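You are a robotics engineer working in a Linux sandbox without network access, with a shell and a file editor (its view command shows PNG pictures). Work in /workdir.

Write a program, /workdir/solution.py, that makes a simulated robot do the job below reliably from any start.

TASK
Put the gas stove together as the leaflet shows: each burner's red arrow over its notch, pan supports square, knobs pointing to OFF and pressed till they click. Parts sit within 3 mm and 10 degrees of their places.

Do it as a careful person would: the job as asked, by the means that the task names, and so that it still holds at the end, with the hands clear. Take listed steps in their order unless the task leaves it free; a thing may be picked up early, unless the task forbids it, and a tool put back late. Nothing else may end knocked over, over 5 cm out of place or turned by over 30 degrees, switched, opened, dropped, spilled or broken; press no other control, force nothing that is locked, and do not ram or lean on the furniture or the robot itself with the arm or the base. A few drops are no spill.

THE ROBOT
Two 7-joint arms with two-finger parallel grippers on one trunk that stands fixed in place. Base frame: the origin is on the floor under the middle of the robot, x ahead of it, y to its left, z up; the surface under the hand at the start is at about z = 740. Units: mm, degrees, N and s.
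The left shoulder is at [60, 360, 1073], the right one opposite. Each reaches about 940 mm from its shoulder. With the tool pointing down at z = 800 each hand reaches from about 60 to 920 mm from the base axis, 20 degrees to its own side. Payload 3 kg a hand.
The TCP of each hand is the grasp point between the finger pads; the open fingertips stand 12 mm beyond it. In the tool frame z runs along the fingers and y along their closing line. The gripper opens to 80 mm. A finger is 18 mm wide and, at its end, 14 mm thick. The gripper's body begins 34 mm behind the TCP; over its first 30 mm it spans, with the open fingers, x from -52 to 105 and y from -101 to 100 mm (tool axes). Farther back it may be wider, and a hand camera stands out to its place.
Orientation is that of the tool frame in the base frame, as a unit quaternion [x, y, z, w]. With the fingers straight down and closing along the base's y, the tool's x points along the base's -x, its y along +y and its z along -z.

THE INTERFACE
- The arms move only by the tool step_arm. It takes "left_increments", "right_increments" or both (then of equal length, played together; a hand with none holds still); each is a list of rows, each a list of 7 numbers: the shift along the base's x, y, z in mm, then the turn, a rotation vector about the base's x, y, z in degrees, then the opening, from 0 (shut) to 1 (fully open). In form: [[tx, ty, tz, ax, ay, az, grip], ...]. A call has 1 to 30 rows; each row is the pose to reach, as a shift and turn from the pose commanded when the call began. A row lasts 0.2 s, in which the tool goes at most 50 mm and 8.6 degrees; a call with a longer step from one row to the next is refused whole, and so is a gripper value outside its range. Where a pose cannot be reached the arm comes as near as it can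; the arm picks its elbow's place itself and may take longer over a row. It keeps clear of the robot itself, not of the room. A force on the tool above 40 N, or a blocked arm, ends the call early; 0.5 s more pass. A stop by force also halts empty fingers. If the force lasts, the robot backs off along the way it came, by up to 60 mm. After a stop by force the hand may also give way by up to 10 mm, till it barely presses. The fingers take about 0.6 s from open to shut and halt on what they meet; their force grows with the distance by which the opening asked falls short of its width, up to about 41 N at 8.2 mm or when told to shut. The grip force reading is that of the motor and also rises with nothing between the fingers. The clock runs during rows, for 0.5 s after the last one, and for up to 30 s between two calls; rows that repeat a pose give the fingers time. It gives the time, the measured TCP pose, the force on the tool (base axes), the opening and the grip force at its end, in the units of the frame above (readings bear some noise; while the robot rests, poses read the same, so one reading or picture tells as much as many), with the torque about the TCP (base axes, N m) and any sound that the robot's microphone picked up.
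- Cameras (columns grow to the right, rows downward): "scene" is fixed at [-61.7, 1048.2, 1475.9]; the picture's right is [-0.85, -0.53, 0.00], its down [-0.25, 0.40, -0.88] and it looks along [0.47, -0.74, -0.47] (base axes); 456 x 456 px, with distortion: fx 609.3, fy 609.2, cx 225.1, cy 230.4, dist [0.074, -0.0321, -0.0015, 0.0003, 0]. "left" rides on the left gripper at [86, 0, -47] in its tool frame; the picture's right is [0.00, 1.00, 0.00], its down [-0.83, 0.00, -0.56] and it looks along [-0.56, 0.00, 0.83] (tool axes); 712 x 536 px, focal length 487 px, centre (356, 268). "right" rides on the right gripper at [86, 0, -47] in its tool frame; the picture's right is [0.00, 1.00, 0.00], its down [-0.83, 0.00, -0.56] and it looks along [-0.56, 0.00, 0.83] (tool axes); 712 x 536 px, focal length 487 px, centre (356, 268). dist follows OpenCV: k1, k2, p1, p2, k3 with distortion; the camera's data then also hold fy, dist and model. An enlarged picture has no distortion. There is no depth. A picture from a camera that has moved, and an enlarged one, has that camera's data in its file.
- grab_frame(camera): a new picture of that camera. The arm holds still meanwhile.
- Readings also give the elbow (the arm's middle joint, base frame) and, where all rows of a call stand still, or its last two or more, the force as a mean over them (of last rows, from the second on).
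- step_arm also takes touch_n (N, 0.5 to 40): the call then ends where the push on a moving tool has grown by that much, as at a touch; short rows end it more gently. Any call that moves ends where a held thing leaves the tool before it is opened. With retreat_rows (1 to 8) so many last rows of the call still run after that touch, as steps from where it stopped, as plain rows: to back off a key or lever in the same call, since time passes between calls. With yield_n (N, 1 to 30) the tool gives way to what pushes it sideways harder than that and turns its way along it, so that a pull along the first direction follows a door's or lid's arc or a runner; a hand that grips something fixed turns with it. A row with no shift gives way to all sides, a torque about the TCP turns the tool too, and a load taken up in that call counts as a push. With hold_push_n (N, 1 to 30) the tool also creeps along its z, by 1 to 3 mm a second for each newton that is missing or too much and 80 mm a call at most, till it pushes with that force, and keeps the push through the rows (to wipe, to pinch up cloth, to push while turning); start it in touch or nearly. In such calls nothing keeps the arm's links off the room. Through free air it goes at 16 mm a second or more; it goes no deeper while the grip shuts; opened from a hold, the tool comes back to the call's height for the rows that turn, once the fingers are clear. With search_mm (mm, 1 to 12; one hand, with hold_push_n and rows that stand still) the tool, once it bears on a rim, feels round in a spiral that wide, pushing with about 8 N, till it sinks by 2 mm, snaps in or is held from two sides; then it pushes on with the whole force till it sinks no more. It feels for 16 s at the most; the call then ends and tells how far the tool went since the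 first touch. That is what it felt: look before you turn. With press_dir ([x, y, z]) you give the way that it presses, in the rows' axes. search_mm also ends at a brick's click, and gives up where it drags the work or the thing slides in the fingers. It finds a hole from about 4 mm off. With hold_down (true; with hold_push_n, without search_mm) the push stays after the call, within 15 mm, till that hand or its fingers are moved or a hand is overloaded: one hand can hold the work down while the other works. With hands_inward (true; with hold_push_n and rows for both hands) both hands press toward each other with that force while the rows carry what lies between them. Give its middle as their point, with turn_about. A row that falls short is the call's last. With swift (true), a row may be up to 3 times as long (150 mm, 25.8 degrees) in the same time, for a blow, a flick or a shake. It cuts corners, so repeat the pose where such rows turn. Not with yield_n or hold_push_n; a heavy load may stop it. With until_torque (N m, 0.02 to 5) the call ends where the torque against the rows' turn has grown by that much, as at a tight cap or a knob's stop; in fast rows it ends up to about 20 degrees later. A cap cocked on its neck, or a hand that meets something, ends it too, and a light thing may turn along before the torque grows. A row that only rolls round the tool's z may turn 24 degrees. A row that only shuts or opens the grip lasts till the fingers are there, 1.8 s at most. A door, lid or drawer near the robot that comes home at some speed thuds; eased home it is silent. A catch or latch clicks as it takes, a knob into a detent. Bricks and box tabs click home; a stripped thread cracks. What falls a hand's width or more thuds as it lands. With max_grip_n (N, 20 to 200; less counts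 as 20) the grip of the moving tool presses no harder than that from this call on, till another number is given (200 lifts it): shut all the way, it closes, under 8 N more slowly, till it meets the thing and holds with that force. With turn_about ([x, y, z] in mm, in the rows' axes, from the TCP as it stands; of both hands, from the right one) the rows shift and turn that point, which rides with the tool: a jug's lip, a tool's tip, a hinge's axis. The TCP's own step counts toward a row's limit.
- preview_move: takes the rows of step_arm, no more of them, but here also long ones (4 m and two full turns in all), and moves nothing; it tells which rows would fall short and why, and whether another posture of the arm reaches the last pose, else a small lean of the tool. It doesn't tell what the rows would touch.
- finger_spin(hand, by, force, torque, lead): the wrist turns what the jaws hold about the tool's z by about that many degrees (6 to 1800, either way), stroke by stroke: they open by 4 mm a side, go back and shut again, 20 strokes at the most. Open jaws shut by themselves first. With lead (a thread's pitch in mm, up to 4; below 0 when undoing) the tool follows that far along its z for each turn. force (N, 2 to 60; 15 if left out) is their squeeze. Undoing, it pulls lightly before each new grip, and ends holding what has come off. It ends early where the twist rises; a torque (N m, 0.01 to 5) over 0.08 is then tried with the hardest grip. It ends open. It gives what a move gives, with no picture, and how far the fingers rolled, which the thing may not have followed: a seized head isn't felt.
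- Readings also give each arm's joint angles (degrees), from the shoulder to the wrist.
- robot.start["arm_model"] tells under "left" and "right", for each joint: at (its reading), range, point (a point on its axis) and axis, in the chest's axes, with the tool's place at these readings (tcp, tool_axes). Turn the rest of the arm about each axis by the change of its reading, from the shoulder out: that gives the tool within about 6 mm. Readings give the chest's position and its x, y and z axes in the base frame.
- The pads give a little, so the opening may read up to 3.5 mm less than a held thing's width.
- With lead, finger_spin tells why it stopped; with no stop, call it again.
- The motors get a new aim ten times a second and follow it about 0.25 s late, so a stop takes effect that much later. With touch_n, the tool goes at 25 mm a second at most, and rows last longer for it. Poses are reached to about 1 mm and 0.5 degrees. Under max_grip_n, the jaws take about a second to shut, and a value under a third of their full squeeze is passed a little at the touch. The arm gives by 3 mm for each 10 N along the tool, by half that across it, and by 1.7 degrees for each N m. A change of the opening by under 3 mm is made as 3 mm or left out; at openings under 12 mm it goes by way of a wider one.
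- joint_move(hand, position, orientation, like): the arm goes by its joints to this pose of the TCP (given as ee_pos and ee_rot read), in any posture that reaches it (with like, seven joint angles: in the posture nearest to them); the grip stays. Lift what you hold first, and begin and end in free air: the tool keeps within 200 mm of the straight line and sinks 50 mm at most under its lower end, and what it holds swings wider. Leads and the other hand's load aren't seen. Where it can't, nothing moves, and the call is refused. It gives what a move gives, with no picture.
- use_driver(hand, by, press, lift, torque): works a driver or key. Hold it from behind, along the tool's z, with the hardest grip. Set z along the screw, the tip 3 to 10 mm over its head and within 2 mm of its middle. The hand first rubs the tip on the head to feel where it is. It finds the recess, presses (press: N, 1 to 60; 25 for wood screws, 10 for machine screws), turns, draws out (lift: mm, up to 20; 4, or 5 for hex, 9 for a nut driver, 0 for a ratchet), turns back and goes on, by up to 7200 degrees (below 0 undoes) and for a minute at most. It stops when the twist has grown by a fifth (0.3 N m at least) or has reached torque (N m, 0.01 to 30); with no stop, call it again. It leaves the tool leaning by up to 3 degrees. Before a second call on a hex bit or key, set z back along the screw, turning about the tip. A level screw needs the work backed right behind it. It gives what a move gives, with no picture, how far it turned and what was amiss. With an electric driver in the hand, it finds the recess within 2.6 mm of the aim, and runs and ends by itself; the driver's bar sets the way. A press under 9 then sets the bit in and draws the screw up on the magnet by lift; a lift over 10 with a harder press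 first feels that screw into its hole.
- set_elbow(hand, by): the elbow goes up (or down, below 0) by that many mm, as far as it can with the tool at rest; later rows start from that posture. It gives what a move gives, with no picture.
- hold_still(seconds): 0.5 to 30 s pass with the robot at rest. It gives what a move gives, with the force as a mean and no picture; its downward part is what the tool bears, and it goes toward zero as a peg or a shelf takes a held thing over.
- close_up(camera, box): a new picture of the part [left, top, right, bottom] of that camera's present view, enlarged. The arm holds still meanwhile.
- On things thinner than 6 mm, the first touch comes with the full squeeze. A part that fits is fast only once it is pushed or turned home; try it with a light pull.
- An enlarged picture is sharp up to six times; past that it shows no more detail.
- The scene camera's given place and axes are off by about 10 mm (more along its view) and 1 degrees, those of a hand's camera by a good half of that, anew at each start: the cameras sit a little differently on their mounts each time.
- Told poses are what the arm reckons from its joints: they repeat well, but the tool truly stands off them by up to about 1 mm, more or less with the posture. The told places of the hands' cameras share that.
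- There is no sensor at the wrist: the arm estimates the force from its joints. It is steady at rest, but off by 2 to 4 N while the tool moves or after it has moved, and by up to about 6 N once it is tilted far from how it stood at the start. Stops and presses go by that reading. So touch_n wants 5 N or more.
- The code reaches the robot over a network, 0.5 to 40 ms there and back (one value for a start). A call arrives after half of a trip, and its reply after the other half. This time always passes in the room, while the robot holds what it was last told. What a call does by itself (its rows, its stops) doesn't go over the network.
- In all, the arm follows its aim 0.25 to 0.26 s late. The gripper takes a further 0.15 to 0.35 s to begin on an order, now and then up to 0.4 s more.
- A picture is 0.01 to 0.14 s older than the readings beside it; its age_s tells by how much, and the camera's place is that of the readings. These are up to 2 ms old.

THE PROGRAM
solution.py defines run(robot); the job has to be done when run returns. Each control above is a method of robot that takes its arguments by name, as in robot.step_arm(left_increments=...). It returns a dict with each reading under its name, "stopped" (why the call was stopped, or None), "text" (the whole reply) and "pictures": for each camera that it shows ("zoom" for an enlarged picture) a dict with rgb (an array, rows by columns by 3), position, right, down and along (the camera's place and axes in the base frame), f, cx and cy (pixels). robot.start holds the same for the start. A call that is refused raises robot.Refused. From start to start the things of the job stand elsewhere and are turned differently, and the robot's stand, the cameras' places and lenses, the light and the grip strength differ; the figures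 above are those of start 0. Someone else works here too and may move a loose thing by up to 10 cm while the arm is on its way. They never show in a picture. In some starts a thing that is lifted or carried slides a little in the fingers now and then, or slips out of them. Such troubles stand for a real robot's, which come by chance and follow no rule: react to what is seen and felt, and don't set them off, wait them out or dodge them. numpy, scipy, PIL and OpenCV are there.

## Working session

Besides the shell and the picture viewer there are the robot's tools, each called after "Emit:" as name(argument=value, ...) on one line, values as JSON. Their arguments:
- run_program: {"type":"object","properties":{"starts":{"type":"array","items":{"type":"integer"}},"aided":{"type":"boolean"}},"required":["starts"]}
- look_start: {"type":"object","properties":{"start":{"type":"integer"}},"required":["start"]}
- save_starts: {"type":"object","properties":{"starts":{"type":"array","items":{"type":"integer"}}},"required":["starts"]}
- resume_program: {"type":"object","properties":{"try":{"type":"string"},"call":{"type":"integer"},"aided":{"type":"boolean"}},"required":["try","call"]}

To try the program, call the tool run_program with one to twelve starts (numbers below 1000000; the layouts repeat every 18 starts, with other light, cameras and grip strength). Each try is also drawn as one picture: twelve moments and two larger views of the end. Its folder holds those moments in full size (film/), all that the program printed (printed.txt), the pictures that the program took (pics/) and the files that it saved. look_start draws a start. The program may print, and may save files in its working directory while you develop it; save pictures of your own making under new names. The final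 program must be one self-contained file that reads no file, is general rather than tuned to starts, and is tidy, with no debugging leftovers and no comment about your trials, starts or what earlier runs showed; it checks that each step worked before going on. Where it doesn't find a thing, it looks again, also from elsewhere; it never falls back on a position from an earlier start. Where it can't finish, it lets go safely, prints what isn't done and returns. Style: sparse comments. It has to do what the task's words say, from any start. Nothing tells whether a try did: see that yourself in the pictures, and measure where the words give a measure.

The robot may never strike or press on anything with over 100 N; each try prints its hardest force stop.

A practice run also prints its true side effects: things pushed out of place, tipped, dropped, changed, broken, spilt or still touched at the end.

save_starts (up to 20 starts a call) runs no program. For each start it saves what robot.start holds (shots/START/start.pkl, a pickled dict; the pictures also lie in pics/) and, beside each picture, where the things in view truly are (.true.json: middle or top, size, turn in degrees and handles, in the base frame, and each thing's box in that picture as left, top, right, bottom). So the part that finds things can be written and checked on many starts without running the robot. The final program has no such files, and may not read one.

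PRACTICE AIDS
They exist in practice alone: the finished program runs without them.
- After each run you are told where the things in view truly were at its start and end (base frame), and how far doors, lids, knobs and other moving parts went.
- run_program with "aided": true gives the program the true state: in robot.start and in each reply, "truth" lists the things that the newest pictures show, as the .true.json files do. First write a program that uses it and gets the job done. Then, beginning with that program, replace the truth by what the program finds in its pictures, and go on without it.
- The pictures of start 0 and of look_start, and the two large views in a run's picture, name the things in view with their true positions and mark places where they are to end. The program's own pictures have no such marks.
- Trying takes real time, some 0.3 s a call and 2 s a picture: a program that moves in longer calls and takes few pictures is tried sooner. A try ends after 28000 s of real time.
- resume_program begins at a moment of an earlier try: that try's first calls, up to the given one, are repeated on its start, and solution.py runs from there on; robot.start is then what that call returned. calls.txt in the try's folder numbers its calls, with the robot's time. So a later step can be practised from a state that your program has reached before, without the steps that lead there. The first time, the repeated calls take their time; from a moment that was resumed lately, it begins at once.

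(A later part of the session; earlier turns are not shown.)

Emit:
run_program(starts=[4014,4015,4016,4017,4018,4019,4020,4021,4022,4023,4024,4025])

```text
start 4014: the program ran to its end; ended at 555 s after 441 calls; force stops 0; side effects: none; picture: runs/049_start4014/film.png
truly, at the start (base frame, mm): burner drip ring middle [537.0, 312.0, 746.0], turned 48.0 degrees; large brass burner middle [421.0, 36.0, 754.0], turned -175.0 degrees; pan support middle [802.0, 285.0, 765.0], turned 158.0 degrees; burner drip ring middle [501.0, -533.0, 746.0], turned 46.0 degrees; small brass burner middle [429.0, -334.0, 754.0], turned -79.0 degrees; pan support middle [806.0, -512.0, 765.0], turned -77.0 degrees; gas knob middle [445.0, -168.0, 752.0], turned 60.0 degrees; gas knob middle [466.0, -80.0, 752.0], turned 124.0 degrees; gas stove middle [652.0, -150.0, 784.0], turned -90.0 degrees; stove leaflet middle [937.0, -125.0, 873.0], turned -94.0 degrees
truly, at the end (base frame, mm): burner drip ring middle [673.0, -23.0, 814.0], turned 48.0 degrees; large brass burner middle [674.0, -22.0, 830.0], turned -91.0 degrees; pan support middle [673.0, -22.0, 836.0], turned -180.0 degrees; burner drip ring middle [672.0, -277.0, 814.0], turned 47.0 degrees; small brass burner middle [673.0, -279.0, 830.0], turned -87.0 degrees; pan support middle [673.0, -278.0, 836.0], turned -90.0 degrees; gas knob middle [545.0, -183.0, 822.0], turned -90.0 degrees; gas knob middle [545.0, -117.0, 822.0], turned -87.0 degrees; gas stove middle [652.0, -150.0, 784.0], turned -90.0 degrees; stove leaflet middle [937.0, -125.0, 873.0], turned -94.0 degrees

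start 4015: the program ran to its end; ended at 538 s after 425 calls; force stops 0; side effects: none; picture: runs/049_start4015/film.png
truly, at the start (base frame, mm): burner drip ring middle [525.0, 309.0, 746.0], turned -37.0 degrees; large brass burner middle [422.0, 55.0, 754.0], turned -11.0 degrees; pan support middle [782.0, 279.0, 765.0], turned 140.0 degrees; burner drip ring middle [508.0, -593.0, 746.0], turned 124.0 degrees; small brass burner middle [415.0, -329.0, 754.0], turned 65.0 degrees; pan support middle [777.0, -509.0, 765.0], turned -146.0 degrees; gas knob middle [399.0, -224.0, 752.0], turned 22.0 degrees; gas knob middle [439.0, -64.0, 752.0], turned -32.0 degrees; gas stove middle [652.0, -100.0, 784.0], turned -90.0 degrees
truly, at the end (base frame, mm): burner drip ring middle [673.0, 27.0, 814.0], turned -38.0 degrees; large brass burner middle [673.0, 28.0, 830.0], turned -90.0 degrees; pan support middle [673.0, 28.0, 836.0], turned 180.0 degrees; burner drip ring middle [673.0, -227.0, 814.0], turned 124.0 degrees; small brass burner middle [674.0, -229.0, 830.0], turned -90.0 degrees; pan support middle [674.0, -228.0, 836.0], turned 180.0 degrees; gas knob middle [545.0, -67.0, 822.0], turned -89.0 degrees; gas knob middle [545.0, -133.0, 822.0], turned -89.0 degrees; gas stove middle [652.0, -100.0, 784.0], turned -90.0 degrees

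start 4016: the program ran to its end; ended at 548 s after 429 calls; force stops 0; side effects: none; picture: runs/049_start4016/film.png
truly, at the start (base frame, mm): burner drip ring middle [506.0, 205.0, 746.0], turned -89.0 degrees; large brass burner middle [449.0, -61.0, 754.0], turned -162.0 degrees; pan support middle [772.0, 219.0, 765.0], turned -21.0 degrees; burner drip ring middle [628.0, -639.0, 746.0], turned -87.0 degrees; small brass burner middle [479.0, -381.0, 754.0], turned -126.0 degrees; pan support middle [921.0, -599.0, 765.0], turned -91.0 degrees; gas knob middle [460.0, -257.0, 752.0], turned -104.0 degrees; gas knob middle [636.0, -510.0, 752.0], turned -36.0 degrees; gas stove middle [702.0, -200.0, 784.0], turned -90.0 degrees
truly, at the end (base frame, mm): burner drip ring middle [723.0, -73.0, 814.0], turned -103.0 degrees; large brass burner middle [723.0, -72.0, 830.0], turned -90.0 degrees; pan support middle [723.0, -72.0, 836.0], turned 0.0 degrees; burner drip ring middle [723.0, -327.0, 814.0], turned -87.0 degrees; small brass burner middle [724.0, -328.0, 830.0], turned -90.0 degrees; pan support middle [723.0, -328.0, 836.0], turned 0.0 degrees; gas knob middle [595.0, -167.0, 822.0], turned -90.0 degrees; gas knob middle [595.0, -233.0, 822.0], turned -91.0 degrees; gas stove middle [702.0, -200.0, 784.0], turned -90.0 degrees

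start 4017: the program ran to its end; ended at 533 s after 431 calls; force stops 0; side effects: none; picture: runs/049_start4017/film.png
truly, at the start (base frame, mm): burner drip ring middle [572.0, 285.0, 746.0], turned 123.0 degrees; large brass burner middle [497.0, 61.0, 754.0], turned -161.0 degrees; pan support middle [864.0, 332.0, 765.0], turned 76.0 degrees; burner drip ring middle [590.0, -600.0, 746.0], turned 89.0 degrees; small brass burner middle [467.0, -257.0, 754.0], turned 167.0 degrees; pan support middle [845.0, -483.0, 765.0], turned -133.0 degrees; gas knob middle [550.0, -133.0, 752.0], turned 173.0 degrees; gas knob middle [559.0, -225.0, 752.0], turned -8.0 degrees; gas stove middle [752.0, -100.0, 784.0], turned -90.0 degrees
truly, at the end (base frame, mm): burner drip ring middle [773.0, 27.0, 814.0], turned 123.0 degrees; large brass burner middle [773.0, 28.0, 830.0], turned -90.0 degrees; pan support middle [774.0, 28.0, 836.0], turned 90.0 degrees; burner drip ring middle [773.0, -227.0, 814.0], turned 89.0 degrees; small brass burner middle [773.0, -227.0, 830.0], turned -91.0 degrees; pan support middle [773.0, -228.0, 836.0], turned -90.0 degrees; gas knob middle [645.0, -67.0, 822.0], turned -93.0 degrees; gas knob middle [645.0, -133.0, 822.0], turned -89.0 degrees; gas stove middle [752.0, -100.0, 784.0], turned -90.0 degrees

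start 4018: the program ran to its end; ended at 580 s after 451 calls; force stops 0; side effects: none; picture: runs/049_start4018/film.png
truly, at the start (base frame, mm): burner drip ring middle [586.0, 213.0, 746.0], turned 167.0 degrees; large brass burner middle [470.0, -25.0, 754.0], turned -125.0 degrees; pan support middle [795.0, 161.0, 765.0], turned 13.0 degrees; burner drip ring middle [501.0, -648.0, 746.0], turned -14.0 degrees; small brass burner middle [497.0, -411.0, 754.0], turned -9.0 degrees; pan support middle [727.0, -666.0, 765.0], turned 90.0 degrees; gas knob middle [468.0, -148.0, 752.0], turned 42.0 degrees; gas knob middle [499.0, -330.0, 752.0], turned -133.0 degrees; gas stove middle [702.0, -200.0, 784.0], turned -90.0 degrees
truly, at the end (base frame, mm): burner drip ring middle [723.0, -72.0, 814.0], turned 169.0 degrees; large brass burner middle [724.0, -72.0, 830.0], turned -90.0 degrees; pan support middle [724.0, -71.0, 836.0], turned 0.0 degrees; burner drip ring middle [723.0, -327.0, 814.0], turned -16.0 degrees; small brass burner middle [723.0, -328.0, 830.0], turned -90.0 degrees; pan support middle [723.0, -328.0, 836.0], turned 90.0 degrees; gas knob middle [595.0, -167.0, 822.0], turned -89.0 degrees; gas knob middle [595.0, -233.0, 822.0], turned -88.0 degrees; gas stove middle [702.0, -200.0, 784.0], turned -90.0 degrees
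large burner: it slipped from the right hand

start 4019: the program ran to its end; ended at 543 s after 430 calls; force stops 0; side effects: none; picture: runs/049_start4019/film.png
truly, at the start (base frame, mm): burner drip ring middle [498.0, 258.0, 746.0], turned -71.0 degrees; large brass burner middle [427.0, 50.0, 754.0], turned -52.0 degrees; pan support middle [735.0, 217.0, 765.0], turned -113.0 degrees; burner drip ring middle [495.0, -585.0, 746.0], turned -93.0 degrees; small brass burner middle [443.0, -368.0, 754.0], turned -173.0 degrees; pan support middle [726.0, -578.0, 765.0], turned 148.0 degrees; gas knob middle [427.0, -162.0, 752.0], turned 121.0 degrees; gas knob middle [454.0, -278.0, 752.0], turned 55.0 degrees; gas stove middle [652.0, -150.0, 784.0], turned -90.0 degrees
truly, at the end (base frame, mm): burner drip ring middle [672.0, -23.0, 814.0], turned -57.0 degrees; large brass burner middle [673.0, -22.0, 830.0], turned -91.0 degrees; pan support middle [674.0, -21.0, 836.0], turned -90.0 degrees; burner drip ring middle [672.0, -279.0, 814.0], turned -93.0 degrees; small brass burner middle [673.0, -278.0, 830.0], turned -90.0 degrees; pan support middle [673.0, -279.0, 836.0], turned -180.0 degrees; gas knob middle [545.0, -117.0, 822.0], turned -92.0 degrees; gas knob middle [545.0, -183.0, 822.0], turned -89.0 degrees; gas stove middle [652.0, -150.0, 784.0], turned -90.0 degrees

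start 4020: the program ran to its end; ended at 544 s after 435 calls; force stops 0; side effects: none; picture: runs/049_start4020/film.png
truly, at the start (base frame, mm): burner drip ring middle [511.0, 311.0, 746.0], turned -78.0 degrees; large brass burner middle [485.0, 108.0, 754.0], turned -57.0 degrees; pan support middle [746.0, 304.0, 765.0], turned -120.0 degrees; burner drip ring middle [532.0, -543.0, 746.0], turned -36.0 degrees; small brass burner middle [477.0, -305.0, 754.0], turned 111.0 degrees; pan support middle [753.0, -551.0, 765.0], turned -3.0 degrees; gas knob middle [476.0, -8.0, 752.0], turned 142.0 degrees; gas knob middle [476.0, -116.0, 752.0], turned 105.0 degrees; gas stove middle [702.0, -100.0, 784.0], turned -90.0 degrees
truly, at the end (base frame, mm): burner drip ring middle [722.0, 27.0, 814.0], turned -48.0 degrees; large brass burner middle [724.0, 28.0, 830.0], turned -90.0 degrees; pan support middle [723.0, 29.0, 836.0], turned -90.0 degrees; burner drip ring middle [722.0, -229.0, 814.0], turned -37.0 degrees; small brass burner middle [723.0, -228.0, 830.0], turned -90.0 degrees; pan support middle [723.0, -228.0, 836.0], turned 1.0 degrees; gas knob middle [595.0, -133.0, 822.0], turned -92.0 degrees; gas knob middle [595.0, -67.0, 822.0], turned -90.0 degrees; gas stove middle [702.0, -100.0, 784.0], turned -90.0 degrees

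start 4021: the program ran to its end; ended at 666 s after 519 calls; force stops 0; side effects: none; picture: runs/049_start4021/film.png
truly, at the start (base frame, mm): burner drip ring middle [492.0, 236.0, 746.0], turned 93.0 degrees; large brass burner middle [472.0, 39.0, 754.0], turned -141.0 degrees; pan support middle [725.0, 233.0, 765.0], turned -33.0 degrees; burner drip ring middle [522.0, -645.0, 746.0], turned -90.0 degrees; small brass burner middle [486.0, -440.0, 754.0], turned -36.0 degrees; pan support middle [855.0, -658.0, 765.0], turned -69.0 degrees; gas knob middle [469.0, -184.0, 752.0], turned 177.0 degrees; gas knob middle [497.0, -115.0, 752.0], turned 179.0 degrees; gas stove middle [702.0, -200.0, 784.0], turned -90.0 degrees
truly, at the end (base frame, mm): burner drip ring middle [723.0, -72.0, 814.0], turned 63.0 degrees; large brass burner middle [724.0, -72.0, 830.0], turned -90.0 degrees; pan support middle [723.0, -72.0, 836.0], turned 0.0 degrees; burner drip ring middle [723.0, -327.0, 814.0], turned -89.0 degrees; small brass burner middle [723.0, -329.0, 830.0], turned -90.0 degrees; pan support middle [723.0, -328.0, 836.0], turned -89.0 degrees; gas knob middle [595.0, -167.0, 822.0], turned -91.0 degrees; gas knob middle [595.0, -233.0, 822.0], turned -91.0 degrees; gas stove middle [702.0, -200.0, 784.0], turned -90.0 degrees
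large burner: the fingers met something above the large burner
pan support: the pan support would not go down

start 4022: the program ran to its end; ended at 561 s after 446 calls; force stops 0; side effects: none; picture: runs/049_start4022/film.png
truly, at the start (base frame, mm): burner drip ring middle [522.0, 249.0, 746.0], turned -175.0 degrees; large brass burner middle [429.0, 11.0, 754.0], turned -79.0 degrees; pan support middle [860.0, 219.0, 765.0], turned -17.0 degrees; burner drip ring middle [443.0, -522.0, 746.0], turned -90.0 degrees; small brass burner middle [455.0, -273.0, 754.0], turned -173.0 degrees; pan support middle [664.0, -612.0, 765.0], turned 82.0 degrees; gas knob middle [373.0, -165.0, 752.0], turned 126.0 degrees; gas knob middle [441.0, -155.0, 752.0], turned 73.0 degrees; gas stove middle [652.0, -150.0, 784.0], turned -90.0 degrees
truly, at the end (base frame, mm): burner drip ring middle [673.0, -22.0, 814.0], turned -176.0 degrees; large brass burner middle [673.0, -22.0, 830.0], turned -90.0 degrees; pan support middle [673.0, -23.0, 836.0], turned 0.0 degrees; burner drip ring middle [672.0, -277.0, 814.0], turned -104.0 degrees; small brass burner middle [673.0, -277.0, 830.0], turned -91.0 degrees; pan support middle [673.0, -278.0, 836.0], turned 90.0 degrees; gas knob middle [545.0, -183.0, 822.0], turned -89.0 degrees; gas knob middle [545.0, -117.0, 822.0], turned -87.0 degrees; gas stove middle [652.0, -150.0, 784.0], turned -90.0 degrees
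pan support: it slipped from the right hand

start 4023: the program ran to its end; ended at 524 s after 413 calls; force stops 0; side effects: none; picture: runs/049_start4023/film.png
truly, at the start (base frame, mm): burner drip ring middle [566.0, 303.0, 746.0], turned -79.0 degrees; large brass burner middle [514.0, 91.0, 754.0], turned 52.0 degrees; pan support middle [784.0, 274.0, 765.0], turned 59.0 degrees; burner drip ring middle [673.0, -520.0, 746.0], turned -64.0 degrees; small brass burner middle [513.0, -300.0, 754.0], turned 171.0 degrees; pan support middle [912.0, -546.0, 765.0], turned 24.0 degrees; gas knob middle [557.0, -158.0, 752.0], turned 27.0 degrees; gas knob middle [522.0, -54.0, 752.0], turned 66.0 degrees; gas stove middle [752.0, -100.0, 784.0], turned -90.0 degrees
truly, at the end (base frame, mm): burner drip ring middle [773.0, 28.0, 814.0], turned -79.0 degrees; large brass burner middle [773.0, 29.0, 830.0], turned -90.0 degrees; pan support middle [773.0, 27.0, 836.0], turned 90.0 degrees; burner drip ring middle [772.0, -227.0, 814.0], turned -64.0 degrees; small brass burner middle [773.0, -228.0, 830.0], turned -90.0 degrees; pan support middle [773.0, -229.0, 836.0], turned 90.0 degrees; gas knob middle [645.0, -133.0, 822.0], turned -89.0 degrees; gas knob middle [645.0, -67.0, 822.0], turned -87.0 degrees; gas stove middle [752.0, -100.0, 784.0], turned -90.0 degrees

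start 4024: the program ran to its end; ended at 537 s after 443 calls; force stops 0; side effects: none; picture: runs/049_start4024/film.png
truly, at the start (base frame, mm): burner drip ring middle [495.0, 322.0, 746.0], turned -134.0 degrees; large brass burner middle [392.0, 49.0, 754.0], turned 47.0 degrees; pan support middle [727.0, 225.0, 765.0], turned -14.0 degrees; burner drip ring middle [465.0, -542.0, 746.0], turned -103.0 degrees; small brass burner middle [429.0, -360.0, 754.0], turned -143.0 degrees; pan support middle [687.0, -531.0, 765.0], turned -79.0 degrees; gas knob middle [418.0, -46.0, 752.0], turned -87.0 degrees; gas knob middle [459.0, -268.0, 752.0], turned -126.0 degrees; gas stove middle [652.0, -150.0, 784.0], turned -90.0 degrees
truly, at the end (base frame, mm): burner drip ring middle [673.0, -22.0, 814.0], turned -106.0 degrees; large brass burner middle [673.0, -23.0, 830.0], turned -94.0 degrees; pan support middle [674.0, -22.0, 836.0], turned 0.0 degrees; burner drip ring middle [672.0, -278.0, 814.0], turned -102.0 degrees; small brass burner middle [673.0, -278.0, 830.0], turned -90.0 degrees; pan support middle [674.0, -279.0, 836.0], turned -90.0 degrees; gas knob middle [545.0, -117.0, 822.0], turned -91.0 degrees; gas knob middle [545.0, -183.0, 822.0], turned -90.0 degrees; gas stove middle [652.0, -150.0, 784.0], turned -90.0 degrees

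start 4025: the program ran to its end; ended at 564 s after 454 calls; force stops 1, the hardest at 40 N; side effects: none; picture: runs/049_start4025/film.png
truly, at the start (base frame, mm): burner drip ring middle [535.0, 251.0, 746.0], turned -63.0 degrees; large brass burner middle [385.0, 57.0, 754.0], turned -114.0 degrees; pan support middle [790.0, 291.0, 765.0], turned -117.0 degrees; burner drip ring middle [506.0, -635.0, 746.0], turned 70.0 degrees; small brass burner middle [456.0, -337.0, 754.0], turned -1.0 degrees; pan support middle [732.0, -550.0, 765.0], turned 26.0 degrees; gas knob middle [411.0, -97.0, 752.0], turned -141.0 degrees; gas knob middle [430.0, -191.0, 752.0], turned -147.0 degrees; gas stove middle [652.0, -150.0, 784.0], turned -90.0 degrees
truly, at the end (base frame, mm): burner drip ring middle [673.0, -23.0, 814.0], turned -63.0 degrees; large brass burner middle [673.0, -21.0, 830.0], turned -90.0 degrees; pan support middle [673.0, -23.0, 836.0], turned -90.0 degrees; burner drip ring middle [673.0, -278.0, 814.0], turned 69.0 degrees; small brass burner middle [672.0, -277.0, 830.0], turned -90.0 degrees; pan support middle [672.0, -278.0, 836.0], turned 0.0 degrees; gas knob middle [545.0, -117.0, 822.0], turned -91.0 degrees; gas knob middle [545.0, -183.0, 822.0], turned -91.0 degrees; gas stove middle [652.0, -150.0, 784.0], turned -90.0 degrees
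large burner: it slipped from the right hand
```

Emit:
run_program(starts=[4026,4027,4028,4029,4030,4031,4035,4039,4043,4045,4049,4050])

```text
start 4026: the program ran to its end; ended at 525 s after 425 calls; force stops 0; side effects: none; picture: runs/050_start4026/film.png
truly, at the start (base frame, mm): burner drip ring middle [489.0, 191.0, 746.0], turned 97.0 degrees; large brass burner middle [488.0, -20.0, 754.0], turned -61.0 degrees; pan support middle [711.0, 220.0, 765.0], turned 52.0 degrees; burner drip ring middle [567.0, -631.0, 746.0], turned -119.0 degrees; small brass burner middle [474.0, -414.0, 754.0], turned -130.0 degrees; pan support middle [788.0, -597.0, 765.0], turned -104.0 degrees; gas knob middle [501.0, -122.0, 752.0], turned -103.0 degrees; gas knob middle [515.0, -212.0, 752.0], turned -55.0 degrees; gas stove middle [702.0, -200.0, 784.0], turned -90.0 degrees
truly, at the end (base frame, mm): burner drip ring middle [724.0, -73.0, 814.0], turned 97.0 degrees; large brass burner middle [724.0, -73.0, 830.0], turned -90.0 degrees; pan support middle [723.0, -72.0, 836.0], turned 90.0 degrees; burner drip ring middle [723.0, -327.0, 814.0], turned -119.0 degrees; small brass burner middle [723.0, -328.0, 830.0], turned -90.0 degrees; pan support middle [723.0, -327.0, 836.0], turned -90.0 degrees; gas knob middle [595.0, -167.0, 822.0], turned -91.0 degrees; gas knob middle [595.0, -233.0, 822.0], turned -89.0 degrees; gas stove middle [702.0, -200.0, 784.0], turned -90.0 degrees

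start 4027: the program ran to its end; ended at 535 s after 428 calls; force stops 0; side effects: none; picture: runs/050_start4027/film.png
truly, at the start (base frame, mm): burner drip ring middle [601.0, 237.0, 746.0], turned -64.0 degrees; large brass burner middle [473.0, 44.0, 754.0], turned 106.0 degrees; pan support middle [822.0, 224.0, 765.0], turned -9.0 degrees; burner drip ring middle [616.0, -557.0, 746.0], turned 38.0 degrees; small brass burner middle [472.0, -356.0, 754.0], turned 92.0 degrees; pan support middle [910.0, -546.0, 765.0], turned -145.0 degrees; gas knob middle [503.0, -97.0, 752.0], turned -56.0 degrees; gas knob middle [463.0, -164.0, 752.0], turned 22.0 degrees; gas stove middle [702.0, -150.0, 784.0], turned -90.0 degrees
truly, at the end (base frame, mm): burner drip ring middle [723.0, -23.0, 814.0], turned -65.0 degrees; large brass burner middle [724.0, -22.0, 830.0], turned -90.0 degrees; pan support middle [724.0, -22.0, 836.0], turned 0.0 degrees; burner drip ring middle [723.0, -277.0, 814.0], turned 38.0 degrees; small brass burner middle [723.0, -279.0, 830.0], turned -92.0 degrees; pan support middle [723.0, -279.0, 836.0], turned -90.0 degrees; gas knob middle [595.0, -183.0, 822.0], turned -89.0 degrees; gas knob middle [595.0, -117.0, 822.0], turned -90.0 degrees; gas stove middle [702.0, -150.0, 784.0], turned -90.0 degrees

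start 4028: the program ran to its end; ended at 601 s after 491 calls; force stops 0; side effects: none; picture: runs/050_start4028/film.png
truly, at the start (base frame, mm): burner drip ring middle [472.0, 327.0, 746.0], turned 77.0 degrees; large brass burner middle [429.0, 99.0, 754.0], turned -144.0 degrees; pan support middle [762.0, 260.0, 765.0], turned -171.0 degrees; burner drip ring middle [483.0, -528.0, 746.0], turned -85.0 degrees; small brass burner middle [423.0, -349.0, 754.0], turned -142.0 degrees; pan support middle [682.0, -577.0, 765.0], turned -15.0 degrees; gas knob middle [411.0, -59.0, 752.0], turned -108.0 degrees; gas knob middle [439.0, -168.0, 752.0], turned -26.0 degrees; gas stove middle [652.0, -150.0, 784.0], turned -90.0 degrees
truly, at the end (base frame, mm): burner drip ring middle [673.0, -23.0, 814.0], turned 120.0 degrees; large brass burner middle [674.0, -22.0, 830.0], turned -89.0 degrees; pan support middle [673.0, -21.0, 836.0], turned -180.0 degrees; burner drip ring middle [672.0, -277.0, 814.0], turned -87.0 degrees; small brass burner middle [674.0, -278.0, 830.0], turned -87.0 degrees; pan support middle [673.0, -278.0, 836.0], turned 0.0 degrees; gas knob middle [545.0, -117.0, 822.0], turned -90.0 degrees; gas knob middle [545.0, -183.0, 822.0], turned -88.0 degrees; gas stove middle [652.0, -150.0, 784.0], turned -90.0 degrees

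start 4029: the program ran to its end; ended at 564 s after 431 calls; force stops 0; side effects: none; picture: runs/050_start4029/film.png
truly, at the start (base frame, mm): burner drip ring middle [453.0, 260.0, 746.0], turned -125.0 degrees; large brass burner middle [421.0, 13.0, 754.0], turned 180.0 degrees; pan support middle [727.0, 245.0, 765.0], turned 50.0 degrees; burner drip ring middle [479.0, -622.0, 746.0], turned 159.0 degrees; small brass burner middle [412.0, -416.0, 754.0], turned 88.0 degrees; pan support middle [742.0, -604.0, 765.0], turned -138.0 degrees; gas knob middle [416.0, -91.0, 752.0], turned 121.0 degrees; gas knob middle [430.0, -217.0, 752.0], turned -142.0 degrees; gas stove middle [652.0, -200.0, 784.0], turned -90.0 degrees; stove leaflet middle [947.0, -215.0, 873.0], turned -93.0 degrees
truly, at the end (base frame, mm): burner drip ring middle [673.0, -72.0, 814.0], turned -155.0 degrees; large brass burner middle [674.0, -72.0, 830.0], turned -90.0 degrees; pan support middle [673.0, -73.0, 836.0], turned 90.0 degrees; burner drip ring middle [672.0, -328.0, 814.0], turned 158.0 degrees; small brass burner middle [674.0, -329.0, 830.0], turned -90.0 degrees; pan support middle [673.0, -329.0, 836.0], turned -180.0 degrees; gas knob middle [545.0, -233.0, 822.0], turned -91.0 degrees; gas knob middle [545.0, -167.0, 822.0], turned -90.0 degrees; gas stove middle [652.0, -200.0, 784.0], turned -90.0 degrees; stove leaflet middle [947.0, -215.0, 873.0], turned -93.0 degrees

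start 4030: the program ran to its end; ended at 566 s after 459 calls; force stops 0; side effects: none; picture: runs/050_start4030/film.png
truly, at the start (base frame, mm): burner drip ring middle [475.0, 219.0, 746.0], turned -144.0 degrees; large brass burner middle [427.0, -26.0, 754.0], turned 108.0 degrees; pan support middle [734.0, 193.0, 765.0], turned 52.0 degrees; burner drip ring middle [496.0, -724.0, 746.0], turned 21.0 degrees; small brass burner middle [405.0, -469.0, 754.0], turned -32.0 degrees; pan support middle [750.0, -692.0, 765.0], turned -54.0 degrees; gas knob middle [410.0, -210.0, 752.0], turned 80.0 degrees; gas knob middle [469.0, -289.0, 752.0], turned 107.0 degrees; gas stove middle [652.0, -250.0, 784.0], turned -90.0 degrees
truly, at the end (base frame, mm): burner drip ring middle [673.0, -122.0, 814.0], turned -97.0 degrees; large brass burner middle [673.0, -121.0, 830.0], turned -90.0 degrees; pan support middle [673.0, -123.0, 836.0], turned 90.0 degrees; burner drip ring middle [673.0, -377.0, 814.0], turned 21.0 degrees; small brass burner middle [673.0, -378.0, 830.0], turned -90.0 degrees; pan support middle [674.0, -378.0, 836.0], turned -90.0 degrees; gas knob middle [545.0, -217.0, 822.0], turned -90.0 degrees; gas knob middle [545.0, -283.0, 822.0], turned -91.0 degrees; gas stove middle [652.0, -250.0, 784.0], turned -90.0 degrees

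start 4031: the program ran to its end; ended at 550 s after 440 calls; force stops 0; side effects: none; picture: runs/050_start4031/film.png
truly, at the start (base frame, mm): burner drip ring middle [502.0, 264.0, 746.0], turned -110.0 degrees; large brass burner middle [447.0, 48.0, 754.0], turned 87.0 degrees; pan support middle [733.0, 301.0, 765.0], turned 65.0 degrees; burner drip ring middle [520.0, -526.0, 746.0], turned -153.0 degrees; small brass burner middle [437.0, -303.0, 754.0], turned -58.0 degrees; pan support middle [755.0, -574.0, 765.0], turned 161.0 degrees; gas knob middle [421.0, -108.0, 752.0], turned 96.0 degrees; gas knob middle [469.0, -173.0, 752.0], turned 107.0 degrees; gas stove middle [652.0, -150.0, 784.0], turned -90.0 degrees; stove leaflet middle [957.0, -84.0, 873.0], turned -94.0 degrees
truly, at the end (base frame, mm): burner drip ring middle [672.0, -23.0, 814.0], turned -93.0 degrees; large brass burner middle [673.0, -22.0, 830.0], turned -90.0 degrees; pan support middle [673.0, -22.0, 836.0], turned 90.0 degrees; burner drip ring middle [673.0, -279.0, 814.0], turned -152.0 degrees; small brass burner middle [673.0, -278.0, 830.0], turned -90.0 degrees; pan support middle [673.0, -279.0, 836.0], turned -180.0 degrees; gas knob middle [545.0, -117.0, 822.0], turned -90.0 degrees; gas knob middle [545.0, -183.0, 822.0], turned -89.0 degrees; gas stove middle [652.0, -150.0, 784.0], turned -90.0 degrees; stove leaflet middle [957.0, -84.0, 873.0], turned -94.0 degrees
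large burner: the fingers met something above the large burner

start 4035: the program ran to its end; ended at 518 s after 421 calls; force stops 0; side effects: none; picture: runs/050_start4035/film.png
truly, at the start (base frame, mm): burner drip ring middle [572.0, 285.0, 746.0], turned 123.0 degrees; large brass burner middle [497.0, 61.0, 754.0], turned -161.0 degrees; pan support middle [864.0, 332.0, 765.0], turned 76.0 degrees; burner drip ring middle [590.0, -600.0, 746.0], turned 89.0 degrees; small brass burner middle [467.0, -257.0, 754.0], turned 167.0 degrees; pan support middle [845.0, -483.0, 765.0], turned -133.0 degrees; gas knob middle [550.0, -133.0, 752.0], turned 173.0 degrees; gas knob middle [559.0, -225.0, 752.0], turned -8.0 degrees; gas stove middle [752.0, -100.0, 784.0], turned -90.0 degrees
truly, at the end (base frame, mm): burner drip ring middle [772.0, 27.0, 814.0], turned 123.0 degrees; large brass burner middle [774.0, 28.0, 830.0], turned -90.0 degrees; pan support middle [773.0, 28.0, 836.0], turned 90.0 degrees; burner drip ring middle [772.0, -227.0, 814.0], turned 89.0 degrees; small brass burner middle [773.0, -227.0, 830.0], turned -90.0 degrees; pan support middle [773.0, -228.0, 836.0], turned -90.0 degrees; gas knob middle [645.0, -67.0, 822.0], turned -90.0 degrees; gas knob middle [645.0, -133.0, 822.0], turned -89.0 degrees; gas stove middle [752.0, -100.0, 784.0], turned -90.0 degrees

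start 4039: the program ran to its end; ended at 526 s after 424 calls; force stops 0; side effects: none; picture: runs/050_start4039/film.png
truly, at the start (base frame, mm): burner drip ring middle [492.0, 236.0, 746.0], turned 93.0 degrees; large brass burner middle [472.0, 39.0, 754.0], turned -141.0 degrees; pan support middle [725.0, 233.0, 765.0], turned -33.0 degrees; burner drip ring middle [522.0, -645.0, 746.0], turned -90.0 degrees; small brass burner middle [486.0, -440.0, 754.0], turned -36.0 degrees; pan support middle [855.0, -658.0, 765.0], turned -69.0 degrees; gas knob middle [469.0, -184.0, 752.0], turned 177.0 degrees; gas knob middle [497.0, -115.0, 752.0], turned 179.0 degrees; gas stove middle [702.0, -200.0, 784.0], turned -90.0 degrees
truly, at the end (base frame, mm): burner drip ring middle [722.0, -72.0, 814.0], turned 62.0 degrees; large brass burner middle [724.0, -72.0, 830.0], turned -90.0 degrees; pan support middle [724.0, -72.0, 836.0], turned 0.0 degrees; burner drip ring middle [723.0, -329.0, 814.0], turned -89.0 degrees; small brass burner middle [723.0, -328.0, 830.0], turned -90.0 degrees; pan support middle [723.0, -328.0, 836.0], turned 0.0 degrees; gas knob middle [595.0, -167.0, 822.0], turned -92.0 degrees; gas knob middle [595.0, -233.0, 822.0], turned -91.0 degrees; gas stove middle [702.0, -200.0, 784.0], turned -90.0 degrees

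start 4043: the program ran to its end; ended at 516 s after 408 calls; force stops 0; side effects: none; picture: runs/050_start4043/film.png
truly, at the start (base frame, mm): burner drip ring middle [535.0, 251.0, 746.0], turned -63.0 degrees; large brass burner middle [385.0, 57.0, 754.0], turned -114.0 degrees; pan support middle [790.0, 291.0, 765.0], turned -117.0 degrees; burner drip ring middle [506.0, -635.0, 746.0], turned 70.0 degrees; small brass burner middle [456.0, -337.0, 754.0], turned -1.0 degrees; pan support middle [732.0, -550.0, 765.0], turned 26.0 degrees; gas knob middle [411.0, -97.0, 752.0], turned -141.0 degrees; gas knob middle [430.0, -191.0, 752.0], turned -147.0 degrees; gas stove middle [652.0, -150.0, 784.0], turned -90.0 degrees; stove leaflet middle [945.0, -214.0, 873.0], turned -88.0 degrees
truly, at the end (base frame, mm): burner drip ring middle [674.0, -22.0, 814.0], turned -63.0 degrees; large brass burner middle [673.0, -23.0, 830.0], turned -91.0 degrees; pan support middle [673.0, -21.0, 836.0], turned -90.0 degrees; burner drip ring middle [673.0, -279.0, 814.0], turned 70.0 degrees; small brass burner middle [673.0, -279.0, 830.0], turned -91.0 degrees; pan support middle [673.0, -279.0, 836.0], turned 0.0 degrees; gas knob middle [545.0, -117.0, 822.0], turned -91.0 degrees; gas knob middle [545.0, -183.0, 822.0], turned -89.0 degrees; gas stove middle [652.0, -150.0, 784.0], turned -90.0 degrees; stove leaflet middle [945.0, -214.0, 873.0], turned -88.0 degrees

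start 4045: the program ran to its end; ended at 602 s after 498 calls; force stops 0; side effects: none; picture: runs/050_start4045/film.png
truly, at the start (base frame, mm): burner drip ring middle [601.0, 237.0, 746.0], turned -64.0 degrees; large brass burner middle [473.0, 44.0, 754.0], turned 106.0 degrees; pan support middle [822.0, 224.0, 765.0], turned -9.0 degrees; burner drip ring middle [616.0, -557.0, 746.0], turned 38.0 degrees; small brass burner middle [472.0, -356.0, 754.0], turned 92.0 degrees; pan support middle [910.0, -546.0, 765.0], turned -145.0 degrees; gas knob middle [503.0, -97.0, 752.0], turned -56.0 degrees; gas knob middle [463.0, -164.0, 752.0], turned 22.0 degrees; gas stove middle [702.0, -150.0, 784.0], turned -90.0 degrees
truly, at the end (base frame, mm): burner drip ring middle [723.0, -22.0, 814.0], turned -68.0 degrees; large brass burner middle [724.0, -22.0, 830.0], turned -90.0 degrees; pan support middle [723.0, -22.0, 836.0], turned 0.0 degrees; burner drip ring middle [722.0, -279.0, 814.0], turned 37.0 degrees; small brass burner middle [724.0, -278.0, 830.0], turned -91.0 degrees; pan support middle [722.0, -279.0, 836.0], turned -90.0 degrees; gas knob middle [595.0, -183.0, 822.0], turned -90.0 degrees; gas knob middle [595.0, -117.0, 822.0], turned -94.0 degrees; gas stove middle [702.0, -150.0, 784.0], turned -90.0 degrees
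pan support: it is not seen to sit in its place

start 4049: the program ran to its end; ended at 557 s after 435 calls; force stops 0; side effects: none; picture: runs/050_start4049/film.png
truly, at the start (base frame, mm): burner drip ring middle [502.0, 264.0, 746.0], turned -110.0 degrees; large brass burner middle [447.0, 48.0, 754.0], turned 87.0 degrees; pan support middle [733.0, 301.0, 765.0], turned 65.0 degrees; burner drip ring middle [520.0, -526.0, 746.0], turned -153.0 degrees; small brass burner middle [437.0, -303.0, 754.0], turned -58.0 degrees; pan support middle [755.0, -574.0, 765.0], turned 161.0 degrees; gas knob middle [421.0, -108.0, 752.0], turned 96.0 degrees; gas knob middle [469.0, -173.0, 752.0], turned 107.0 degrees; gas stove middle [652.0, -150.0, 784.0], turned -90.0 degrees; stove leaflet middle [957.0, -84.0, 873.0], turned -94.0 degrees
truly, at the end (base frame, mm): burner drip ring middle [672.0, -22.0, 814.0], turned -95.0 degrees; large brass burner middle [673.0, -21.0, 830.0], turned -90.0 degrees; pan support middle [673.0, -21.0, 836.0], turned 90.0 degrees; burner drip ring middle [673.0, -277.0, 814.0], turned -152.0 degrees; small brass burner middle [674.0, -278.0, 830.0], turned -90.0 degrees; pan support middle [673.0, -278.0, 836.0], turned 180.0 degrees; gas knob middle [545.0, -117.0, 822.0], turned -90.0 degrees; gas knob middle [545.0, -183.0, 822.0], turned -89.0 degrees; gas stove middle [652.0, -150.0, 784.0], turned -90.0 degrees; stove leaflet middle [957.0, -84.0, 873.0], turned -94.0 degrees
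large burner: the fingers met something above the large burner

start 4050: the program ran to its end; ended at 551 s after 438 calls; force stops 0; side effects: none; picture: runs/050_start4050/film.png
truly, at the start (base frame, mm): burner drip ring middle [537.0, 312.0, 746.0], turned 48.0 degrees; large brass burner middle [421.0, 36.0, 754.0], turned -175.0 degrees; pan support middle [802.0, 285.0, 765.0], turned 158.0 degrees; burner drip ring middle [501.0, -533.0, 746.0], turned 46.0 degrees; small brass burner middle [429.0, -334.0, 754.0], turned -79.0 degrees; pan support middle [806.0, -512.0, 765.0], turned -77.0 degrees; gas knob middle [445.0, -168.0, 752.0], turned 60.0 degrees; gas knob middle [466.0, -80.0, 752.0], turned 124.0 degrees; gas stove middle [652.0, -150.0, 784.0], turned -90.0 degrees
truly, at the end (base frame, mm): burner drip ring middle [672.0, -23.0, 814.0], turned 48.0 degrees; large brass burner middle [673.0, -22.0, 830.0], turned -90.0 degrees; pan support middle [673.0, -22.0, 836.0], turned 180.0 degrees; burner drip ring middle [673.0, -277.0, 814.0], turned 47.0 degrees; small brass burner middle [673.0, -278.0, 830.0], turned -90.0 degrees; pan support middle [673.0, -278.0, 836.0], turned -90.0 degrees; gas knob middle [545.0, -117.0, 822.0], turned -89.0 degrees; gas knob middle [545.0, -183.0, 822.0], turned -89.0 degrees; gas stove middle [652.0, -150.0, 784.0], turned -90.0 degrees
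```

```bash
cd /workdir && md5sum solution.py && cp solution.py old/final_slide.py && sed -n 85,215p runs/049_start4025/calls.txt | awk '{printf "%s:%.1f%s ", $1, $2-p, substr($4,1,1); p=$2}'; echo; echo; sed -n 150,400p runs/049_start4021/calls.txt | awk '{printf "%s:%.1f%s ", $1, $2-p, substr($4,1,1); p=$2}'
```

```text
9cb482cdbd27832bff71d9ebc83efd88  solution.py
85:97.8p 86:2.5s 87:1.0h 88:0.0g 89:0.8p 90:1.6s 91:2.1s 92:1.0h 93:0.0g 94:4.0s 95:1.0h 96:0.0g 97:1.3s 98:1.2s 99:2.5s 100:1.3s 101:2.8s 102:3.1s 103:1.1s 104:1.0h 105:0.0g 106:1.3s 107:1.0h 108:0.0g 109:1.2s 110:2.1s 111:1.5s 112:1.5s 113:1.7s 114:0.0p 115:2.2s 116:1.0h 117:0.0g 118:0.0p 119:1.6s 120:1.0h 121:0.0g 122:4.5s 123:0.0p 124:2.5s 125:2.1s 126:1.0h 127:0.0g 128:3.7s 129:1.0h 130:0.0g 131:1.3s 132:2.7s 133:1.1s 134:2.7s 135:3.9s 136:1.1s 137:1.0h 138:0.0g 139:1.7s 140:1.0h 141:0.0g 142:1.3s 143:1.1s 144:1.1s 145:2.3s 146:1.5s 147:1.5s 148:1.7s 149:0.0p 150:2.4s 151:1.0h 152:0.0g 153:0.0p 154:2.0s 155:1.0h 156:0.0g 157:1.2p 158:1.1s 159:2.9s 160:1.1h 161:0.0g 162:2.9s 163:1.0h 164:0.0g 165:1.2s 166:2.5s 167:0.9s 168:0.8s 169:1.4s 170:1.6s 171:4.1s 172:0.0p 173:3.3s 174:1.0h 175:0.1g 176:1.3p 177:1.4s 178:1.0h 179:0.0g 180:4.2s 181:0.0p 182:3.1s 183:1.0h 184:0.0g 185:0.7p 186:0.7s 187:2.3s 188:1.0h 189:0.1g 190:2.9s 191:1.0h 192:0.0g 193:1.2s 194:1.2s 195:2.5s 196:1.1s 197:1.7s 198:1.4s 199:2.9s 200:1.1s 201:1.0h 202:0.1g 203:1.2s 204:1.1s 205:1.1s 206:1.0h 207:0.0g 208:1.2s 209:2.1s 210:1.5s 211:1.7s 212:4.0s 213:0.1p 214:3.9s 215:1.0h 

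150:193.0s 151:1.7s 152:0.1p 153:2.1s 154:1.0h 155:0.1g 156:0.0p 157:1.8s 158:1.0h 159:0.0g 160:1.0p 161:1.1s 162:3.0s 163:1.0h 164:0.0g 165:2.8s 166:1.0h 167:0.1g 168:4.4s 169:0.0p 170:3.5s 171:1.1h 172:0.0g 173:0.9p 174:1.9s 175:5.5s 176:1.0h 177:0.1g 178:2.7s 179:1.0h 180:0.1g 181:1.2s 182:1.8s 183:1.5s 184:4.2s 185:4.1s 186:0.0p 187:3.3s 188:1.0h 189:0.1g 190:0.1p 191:2.2s 192:1.0h 193:0.0g 194:2.7s 195:1.0h 196:0.0g 197:1.3s 198:2.6s 199:1.1s 200:1.7s 201:1.4s 202:3.2s 203:1.1s 204:1.0h 205:0.0g 206:1.5s 207:1.0h 208:0.0g 209:1.2s 210:2.2s 211:1.4s 212:1.7s 213:3.8s 214:0.0p 215:4.3s 216:1.0h 217:0.1g 218:0.0p 219:1.2s 220:1.0h 221:0.0g 222:4.9s 223:0.0p 224:1.4s 225:3.1s 226:1.0h 227:0.1g 228:2.2s 229:1.0h 230:0.0g 231:1.3s 232:2.5s 233:1.7s 234:1.7s 235:1.4s 236:3.1s 237:1.2s 238:1.0h 239:0.0g 240:1.4s 241:1.0h 242:0.1g 243:1.1s 244:2.4s 245:1.9s 246:1.8s 247:0.0p 248:1.4s 249:1.0h 250:0.0g 251:0.1p 252:1.5s 253:1.0h 254:0.1g 255:3.9s 256:0.0p 257:1.0s 258:3.1s 259:1.0h 260:0.0g 261:2.7s 262:1.1h 263:0.0g 264:1.3s 265:2.5s 266:1.2s 267:1.7s 268:1.6s 269:3.3s 270:1.4s 271:1.0h 272:0.0g 273:1.5s 274:1.7s 275:1.1s 276:1.8s 277:0.0p 278:2.2s 279:1.0h 280:0.0g 281:0.1p 282:1.1s 283:1.0h 284:0.1g 285:4.7s 286:0.0p 287:2.1s 288:3.2s 289:1.0h 290:0.0g 291:2.4s 292:1.0h 293:0.0g 294:1.3s 295:2.6s 296:1.1s 297:1.7s 298:1.4s 299:3.8s 300:1.3s 301:1.0h 302:0.0g 303:1.7s 304:1.1s 305:1.1h 306:0.0g 307:1.3s 308:1.8s 309:1.4s 310:1.0h 311:0.0g 312:1.3s 313:2.0s 314:1.3s 315:1.0h 316:0.0g 317:1.3s 318:1.2s 319:1.1s 320:1.1s 321:1.8s 322:1.3s 323:1.1h 324:0.0g 325:1.5s 326:1.1s 327:1.1s 328:1.8s 329:1.3s 330:1.0h 331:0.1g 332:1.2s 333:1.2s 334:1.8s 335:1.4s 336:1.0h 337:0.0g 338:1.3s 339:1.7s 340:1.4s 341:1.4s 342:3.7s 343:1.8s 344:4.2s 345:0.9s 346:1.7s 347:1.6s 348:1.7s 349:4.5j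 350:0.1p 351:3.1s 352:1.0h 353:0.0g 354:0.2p 355:0.9s 356:3.3s 357:1.0h 358:0.1g 359:2.3s 360:1.0h 361:0.0g 362:1.4s 363:1.1s 364:1.1s 365:1.1s 366:2.6s 367:1.1s 368:1.8s 369:1.6s 370:3.5s 371:1.3s 372:1.1h 373:0.0g 374:1.2s 375:1.2s 376:1.0h 377:0.0g 378:1.3s 379:1.7s 380:1.1s 381:1.7s 382:0.1p 383:1.9s 384:1.1h 385:0.0g 386:0.1p 387:1.8s 388:1.1h 389:0.0g 390:1.2p 391:1.2s 392:2.1s 393:1.0h 394:0.0g 395:1.8s 396:1.0h 397:0.0g 398:1.2s 399:2.5s 400:1.7s 
```

```bash
cd /workdir && md5sum solution.py old/final_slide.py && wc -l solution.py && python3 -c "import ast;ast.parse(open('solution.py').read());print('ok')" && grep -nE "open\(|np\.load|pickle|imwrite|truth|\.save" solution.py; ls; ls -d */049_start4025 */*/049_start4025 2>/dev/null
```

```text
9cb482cdbd27832bff71d9ebc83efd88  solution.py
9cb482cdbd27832bff71d9ebc83efd88  old/final_slide.py
1392 solution.py
ok
dev
old
pics
runs
shots
solution.py
src
start0
runs/049_start4025
```

```bash
cd /workdir && d=$(find . -maxdepth 3 -type d -name "049_start4025" | head -1); echo $d; ls $d; cat $d/printed.txt; sed -n '92,106p;160,175p' $d/calls.txt | cut -c1-260; cat dev/peek.py
```

```text
./runs/049_start4025
calls.txt
film
film.png
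pics
printed.txt
solution.py
large burner: it slipped from the right hand
92 106.8 s hold_still
93 106.8 s grab_frame
94 110.8 s step_arm
95 111.8 s hold_still
96 111.8 s grab_frame
97 113.1 s step_arm
98 114.3 s step_arm
99 116.8 s step_arm
100 118.1 s step_arm
101 120.9 s step_arm
102 124.0 s step_arm
103 125.1 s step_arm
104 126.1 s hold_still
105 126.1 s grab_frame
106 127.4 s step_arm
160 196.7 s hold_still
161 196.7 s grab_frame
162 199.6 s step_arm
163 200.6 s hold_still
164 200.6 s grab_frame
165 201.8 s step_arm
166 204.3 s step_arm
167 205.2 s step_arm
168 206.0 s step_arm
169 207.4 s step_arm
170 209.0 s step_arm
171 213.1 s step_arm
172 213.1 s preview_move
173 216.4 s step_arm
174 217.4 s hold_still
175 217.5 s grab_frame
def run(robot):
    s = robot.start
    print("\n".join(l for l in s.get("text").splitlines() if any(k in l for k in ("force", "stop", "heard", "ee_pos"))))
    print(s.get("stopped"))
```

```bash
cd /workdir && cp dev/peek.py solution.py && awk 'NR>1{d=$2-p; print $1, $2, $4, d} {p=$2}' runs/049_start4025/calls.txt | sed -n '155,200p'
```

```text
156 190.4 grab_frame 0
157 191.6 preview_move 1.2
158 192.7 step_arm 1.1
159 195.6 step_arm 2.9
160 196.7 hold_still 1.1
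161 196.7 grab_frame 0
162 199.6 step_arm 2.9
163 200.6 hold_still 1
164 200.6 grab_frame 0
165 201.8 step_arm 1.2
166 204.3 step_arm 2.5
167 205.2 step_arm 0.9
168 206.0 step_arm 0.8
169 207.4 step_arm 1.4
170 209.0 step_arm 1.6
171 213.1 step_arm 4.1
172 213.1 preview_move 0
173 216.4 step_arm 3.3
174 217.4 hold_still 1
175 217.5 grab_frame 0.1
176 218.8 preview_move 1.3
177 220.2 step_arm 1.4
178 221.2 hold_still 1
179 221.2 grab_frame 0
180 225.4 step_arm 4.2
181 225.4 preview_move 0
182 228.5 step_arm 3.1
183 229.5 hold_still 1
184 229.5 grab_frame 0
185 230.2 preview_move 0.7
186 230.9 step_arm 0.7
187 233.2 step_arm 2.3
188 234.2 hold_still 1
189 234.3 grab_frame 0.1
190 237.2 step_arm 2.9
191 238.2 hold_still 1
192 238.2 grab_frame 0
193 239.4 step_arm 1.2
194 240.6 step_arm 1.2
195 243.1 step_arm 2.5
196 244.2 step_arm 1.1
197 245.9 step_arm 1.7
198 247.3 step_arm 1.4
199 250.2 step_arm 2.9
200 251.3 step_arm 1.1
201 252.3 hold_still 1
```

Emit:
resume_program(try="049_start4025", call=100)

```text
start 4025: the program ran to its end; ended at 118 s after 0 calls; force stops 0; side effects: stove tray0 is still touched; picture: runs/051_start4025/film.png
truly, at the start (base frame, mm): burner drip ring middle [535.0, 251.0, 746.0], turned -63.0 degrees; large brass burner middle [385.0, 57.0, 754.0], turned -114.0 degrees; pan support middle [790.0, 291.0, 765.0], turned -117.0 degrees; burner drip ring middle [506.0, -635.0, 746.0], turned 70.0 degrees; small brass burner middle [456.0, -337.0, 754.0], turned -1.0 degrees; pan support middle [732.0, -550.0, 765.0], turned 26.0 degrees; gas knob middle [411.0, -97.0, 752.0], turned -141.0 degrees; gas knob middle [430.0, -191.0, 752.0], turned -147.0 degrees; gas stove middle [652.0, -150.0, 784.0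], turned -90.0 degrees
truly, at the end (base frame, mm): burner drip ring middle [535.0, 251.0, 747.0], turned -63.0 degrees; large brass burner middle [385.0, 57.0, 754.0], turned -114.0 degrees; pan support middle [790.0, 291.0, 765.0], turned -117.0 degrees; burner drip ring middle [506.0, -635.0, 746.0], turned 70.0 degrees; small brass burner middle [456.0, -337.0, 754.0], turned -1.0 degrees; pan support middle [732.0, -550.0, 765.0], turned 26.0 degrees; gas knob middle [411.0, -97.0, 752.0], turned -141.0 degrees; gas knob middle [430.0, -191.0, 752.0], turned -147.0 degrees
left_ee_pos: [572.6, 316.4, 757.8]
left_contact_force: [0.6, 0.5, 1.9]
left_mean force: [0.74, 0.54, 1.53]
left_grip_force: 36.1
right_ee_pos: [461.1, -589.7, 1073.1]
right_contact_force: [1.8, 0.4, -1.5]
right_mean force: [1.8, 0.52, -1.58]
right_grip_force: 0.1
None
```

Emit:
resume_program(try="049_start4025", call=167)

```text
start 4025: the program ran to its end; ended at 205 s after 0 calls; force stops 1, the hardest at 40 N; side effects: none; picture: runs/052_start4025/film.png
truly, at the start (base frame, mm): burner drip ring middle [535.0, 251.0, 746.0], turned -63.0 degrees; large brass burner middle [385.0, 57.0, 754.0], turned -114.0 degrees; pan support middle [790.0, 291.0, 765.0], turned -117.0 degrees; burner drip ring middle [506.0, -635.0, 746.0], turned 70.0 degrees; small brass burner middle [456.0, -337.0, 754.0], turned -1.0 degrees; pan support middle [732.0, -550.0, 765.0], turned 26.0 degrees; gas knob middle [411.0, -97.0, 752.0], turned -141.0 degrees; gas knob middle [430.0, -191.0, 752.0], turned -147.0 degrees; gas stove middle [652.0, -150.0, 784.0], turned -90.0 degrees
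truly, at the end (base frame, mm): burner drip ring middle [672.0, -23.0, 814.0], turned -63.0 degrees; large brass burner middle [385.0, 58.0, 754.0], turned -114.0 degrees; pan support middle [790.0, 291.0, 765.0], turned -117.0 degrees; burner drip ring middle [673.0, -278.0, 814.0], turned 69.0 degrees; small brass burner middle [456.0, -337.0, 754.0], turned -1.0 degrees; pan support middle [732.0, -550.0, 765.0], turned 26.0 degrees; gas knob middle [411.0, -97.0, 752.0], turned -141.0 degrees; gas knob middle [430.0, -191.0, 752.0], turned -147.0 degrees; gas stove middle [652.0, -150.0, 784.0], turned -90.0 degrees
left_ee_pos: [460.0, 590.3, 1072.9]
left_contact_force: [1.3, 0.1, -1.0]
left_mean force: [1.13, 0.54, -1.2]
left_grip_force: 0.0
right_ee_pos: [390.6, 82.4, 763.8]
right_contact_force: [3.3, -0.9, -0.7]
right_mean force: [2.67, -2.08, 1.18]
right_grip_force: 36.4
stops so far: 1, the hardest at 40 N
stopped in row 1 (right hand): the force on the tool passed its limit at 40 N (the readings are from after the stop); the commanded pose is now the measured one
stopped in row 1 (right hand): the force on the tool passed its limit at 40 N (the readings are from after the stop); the commanded pose is now the measured one
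```

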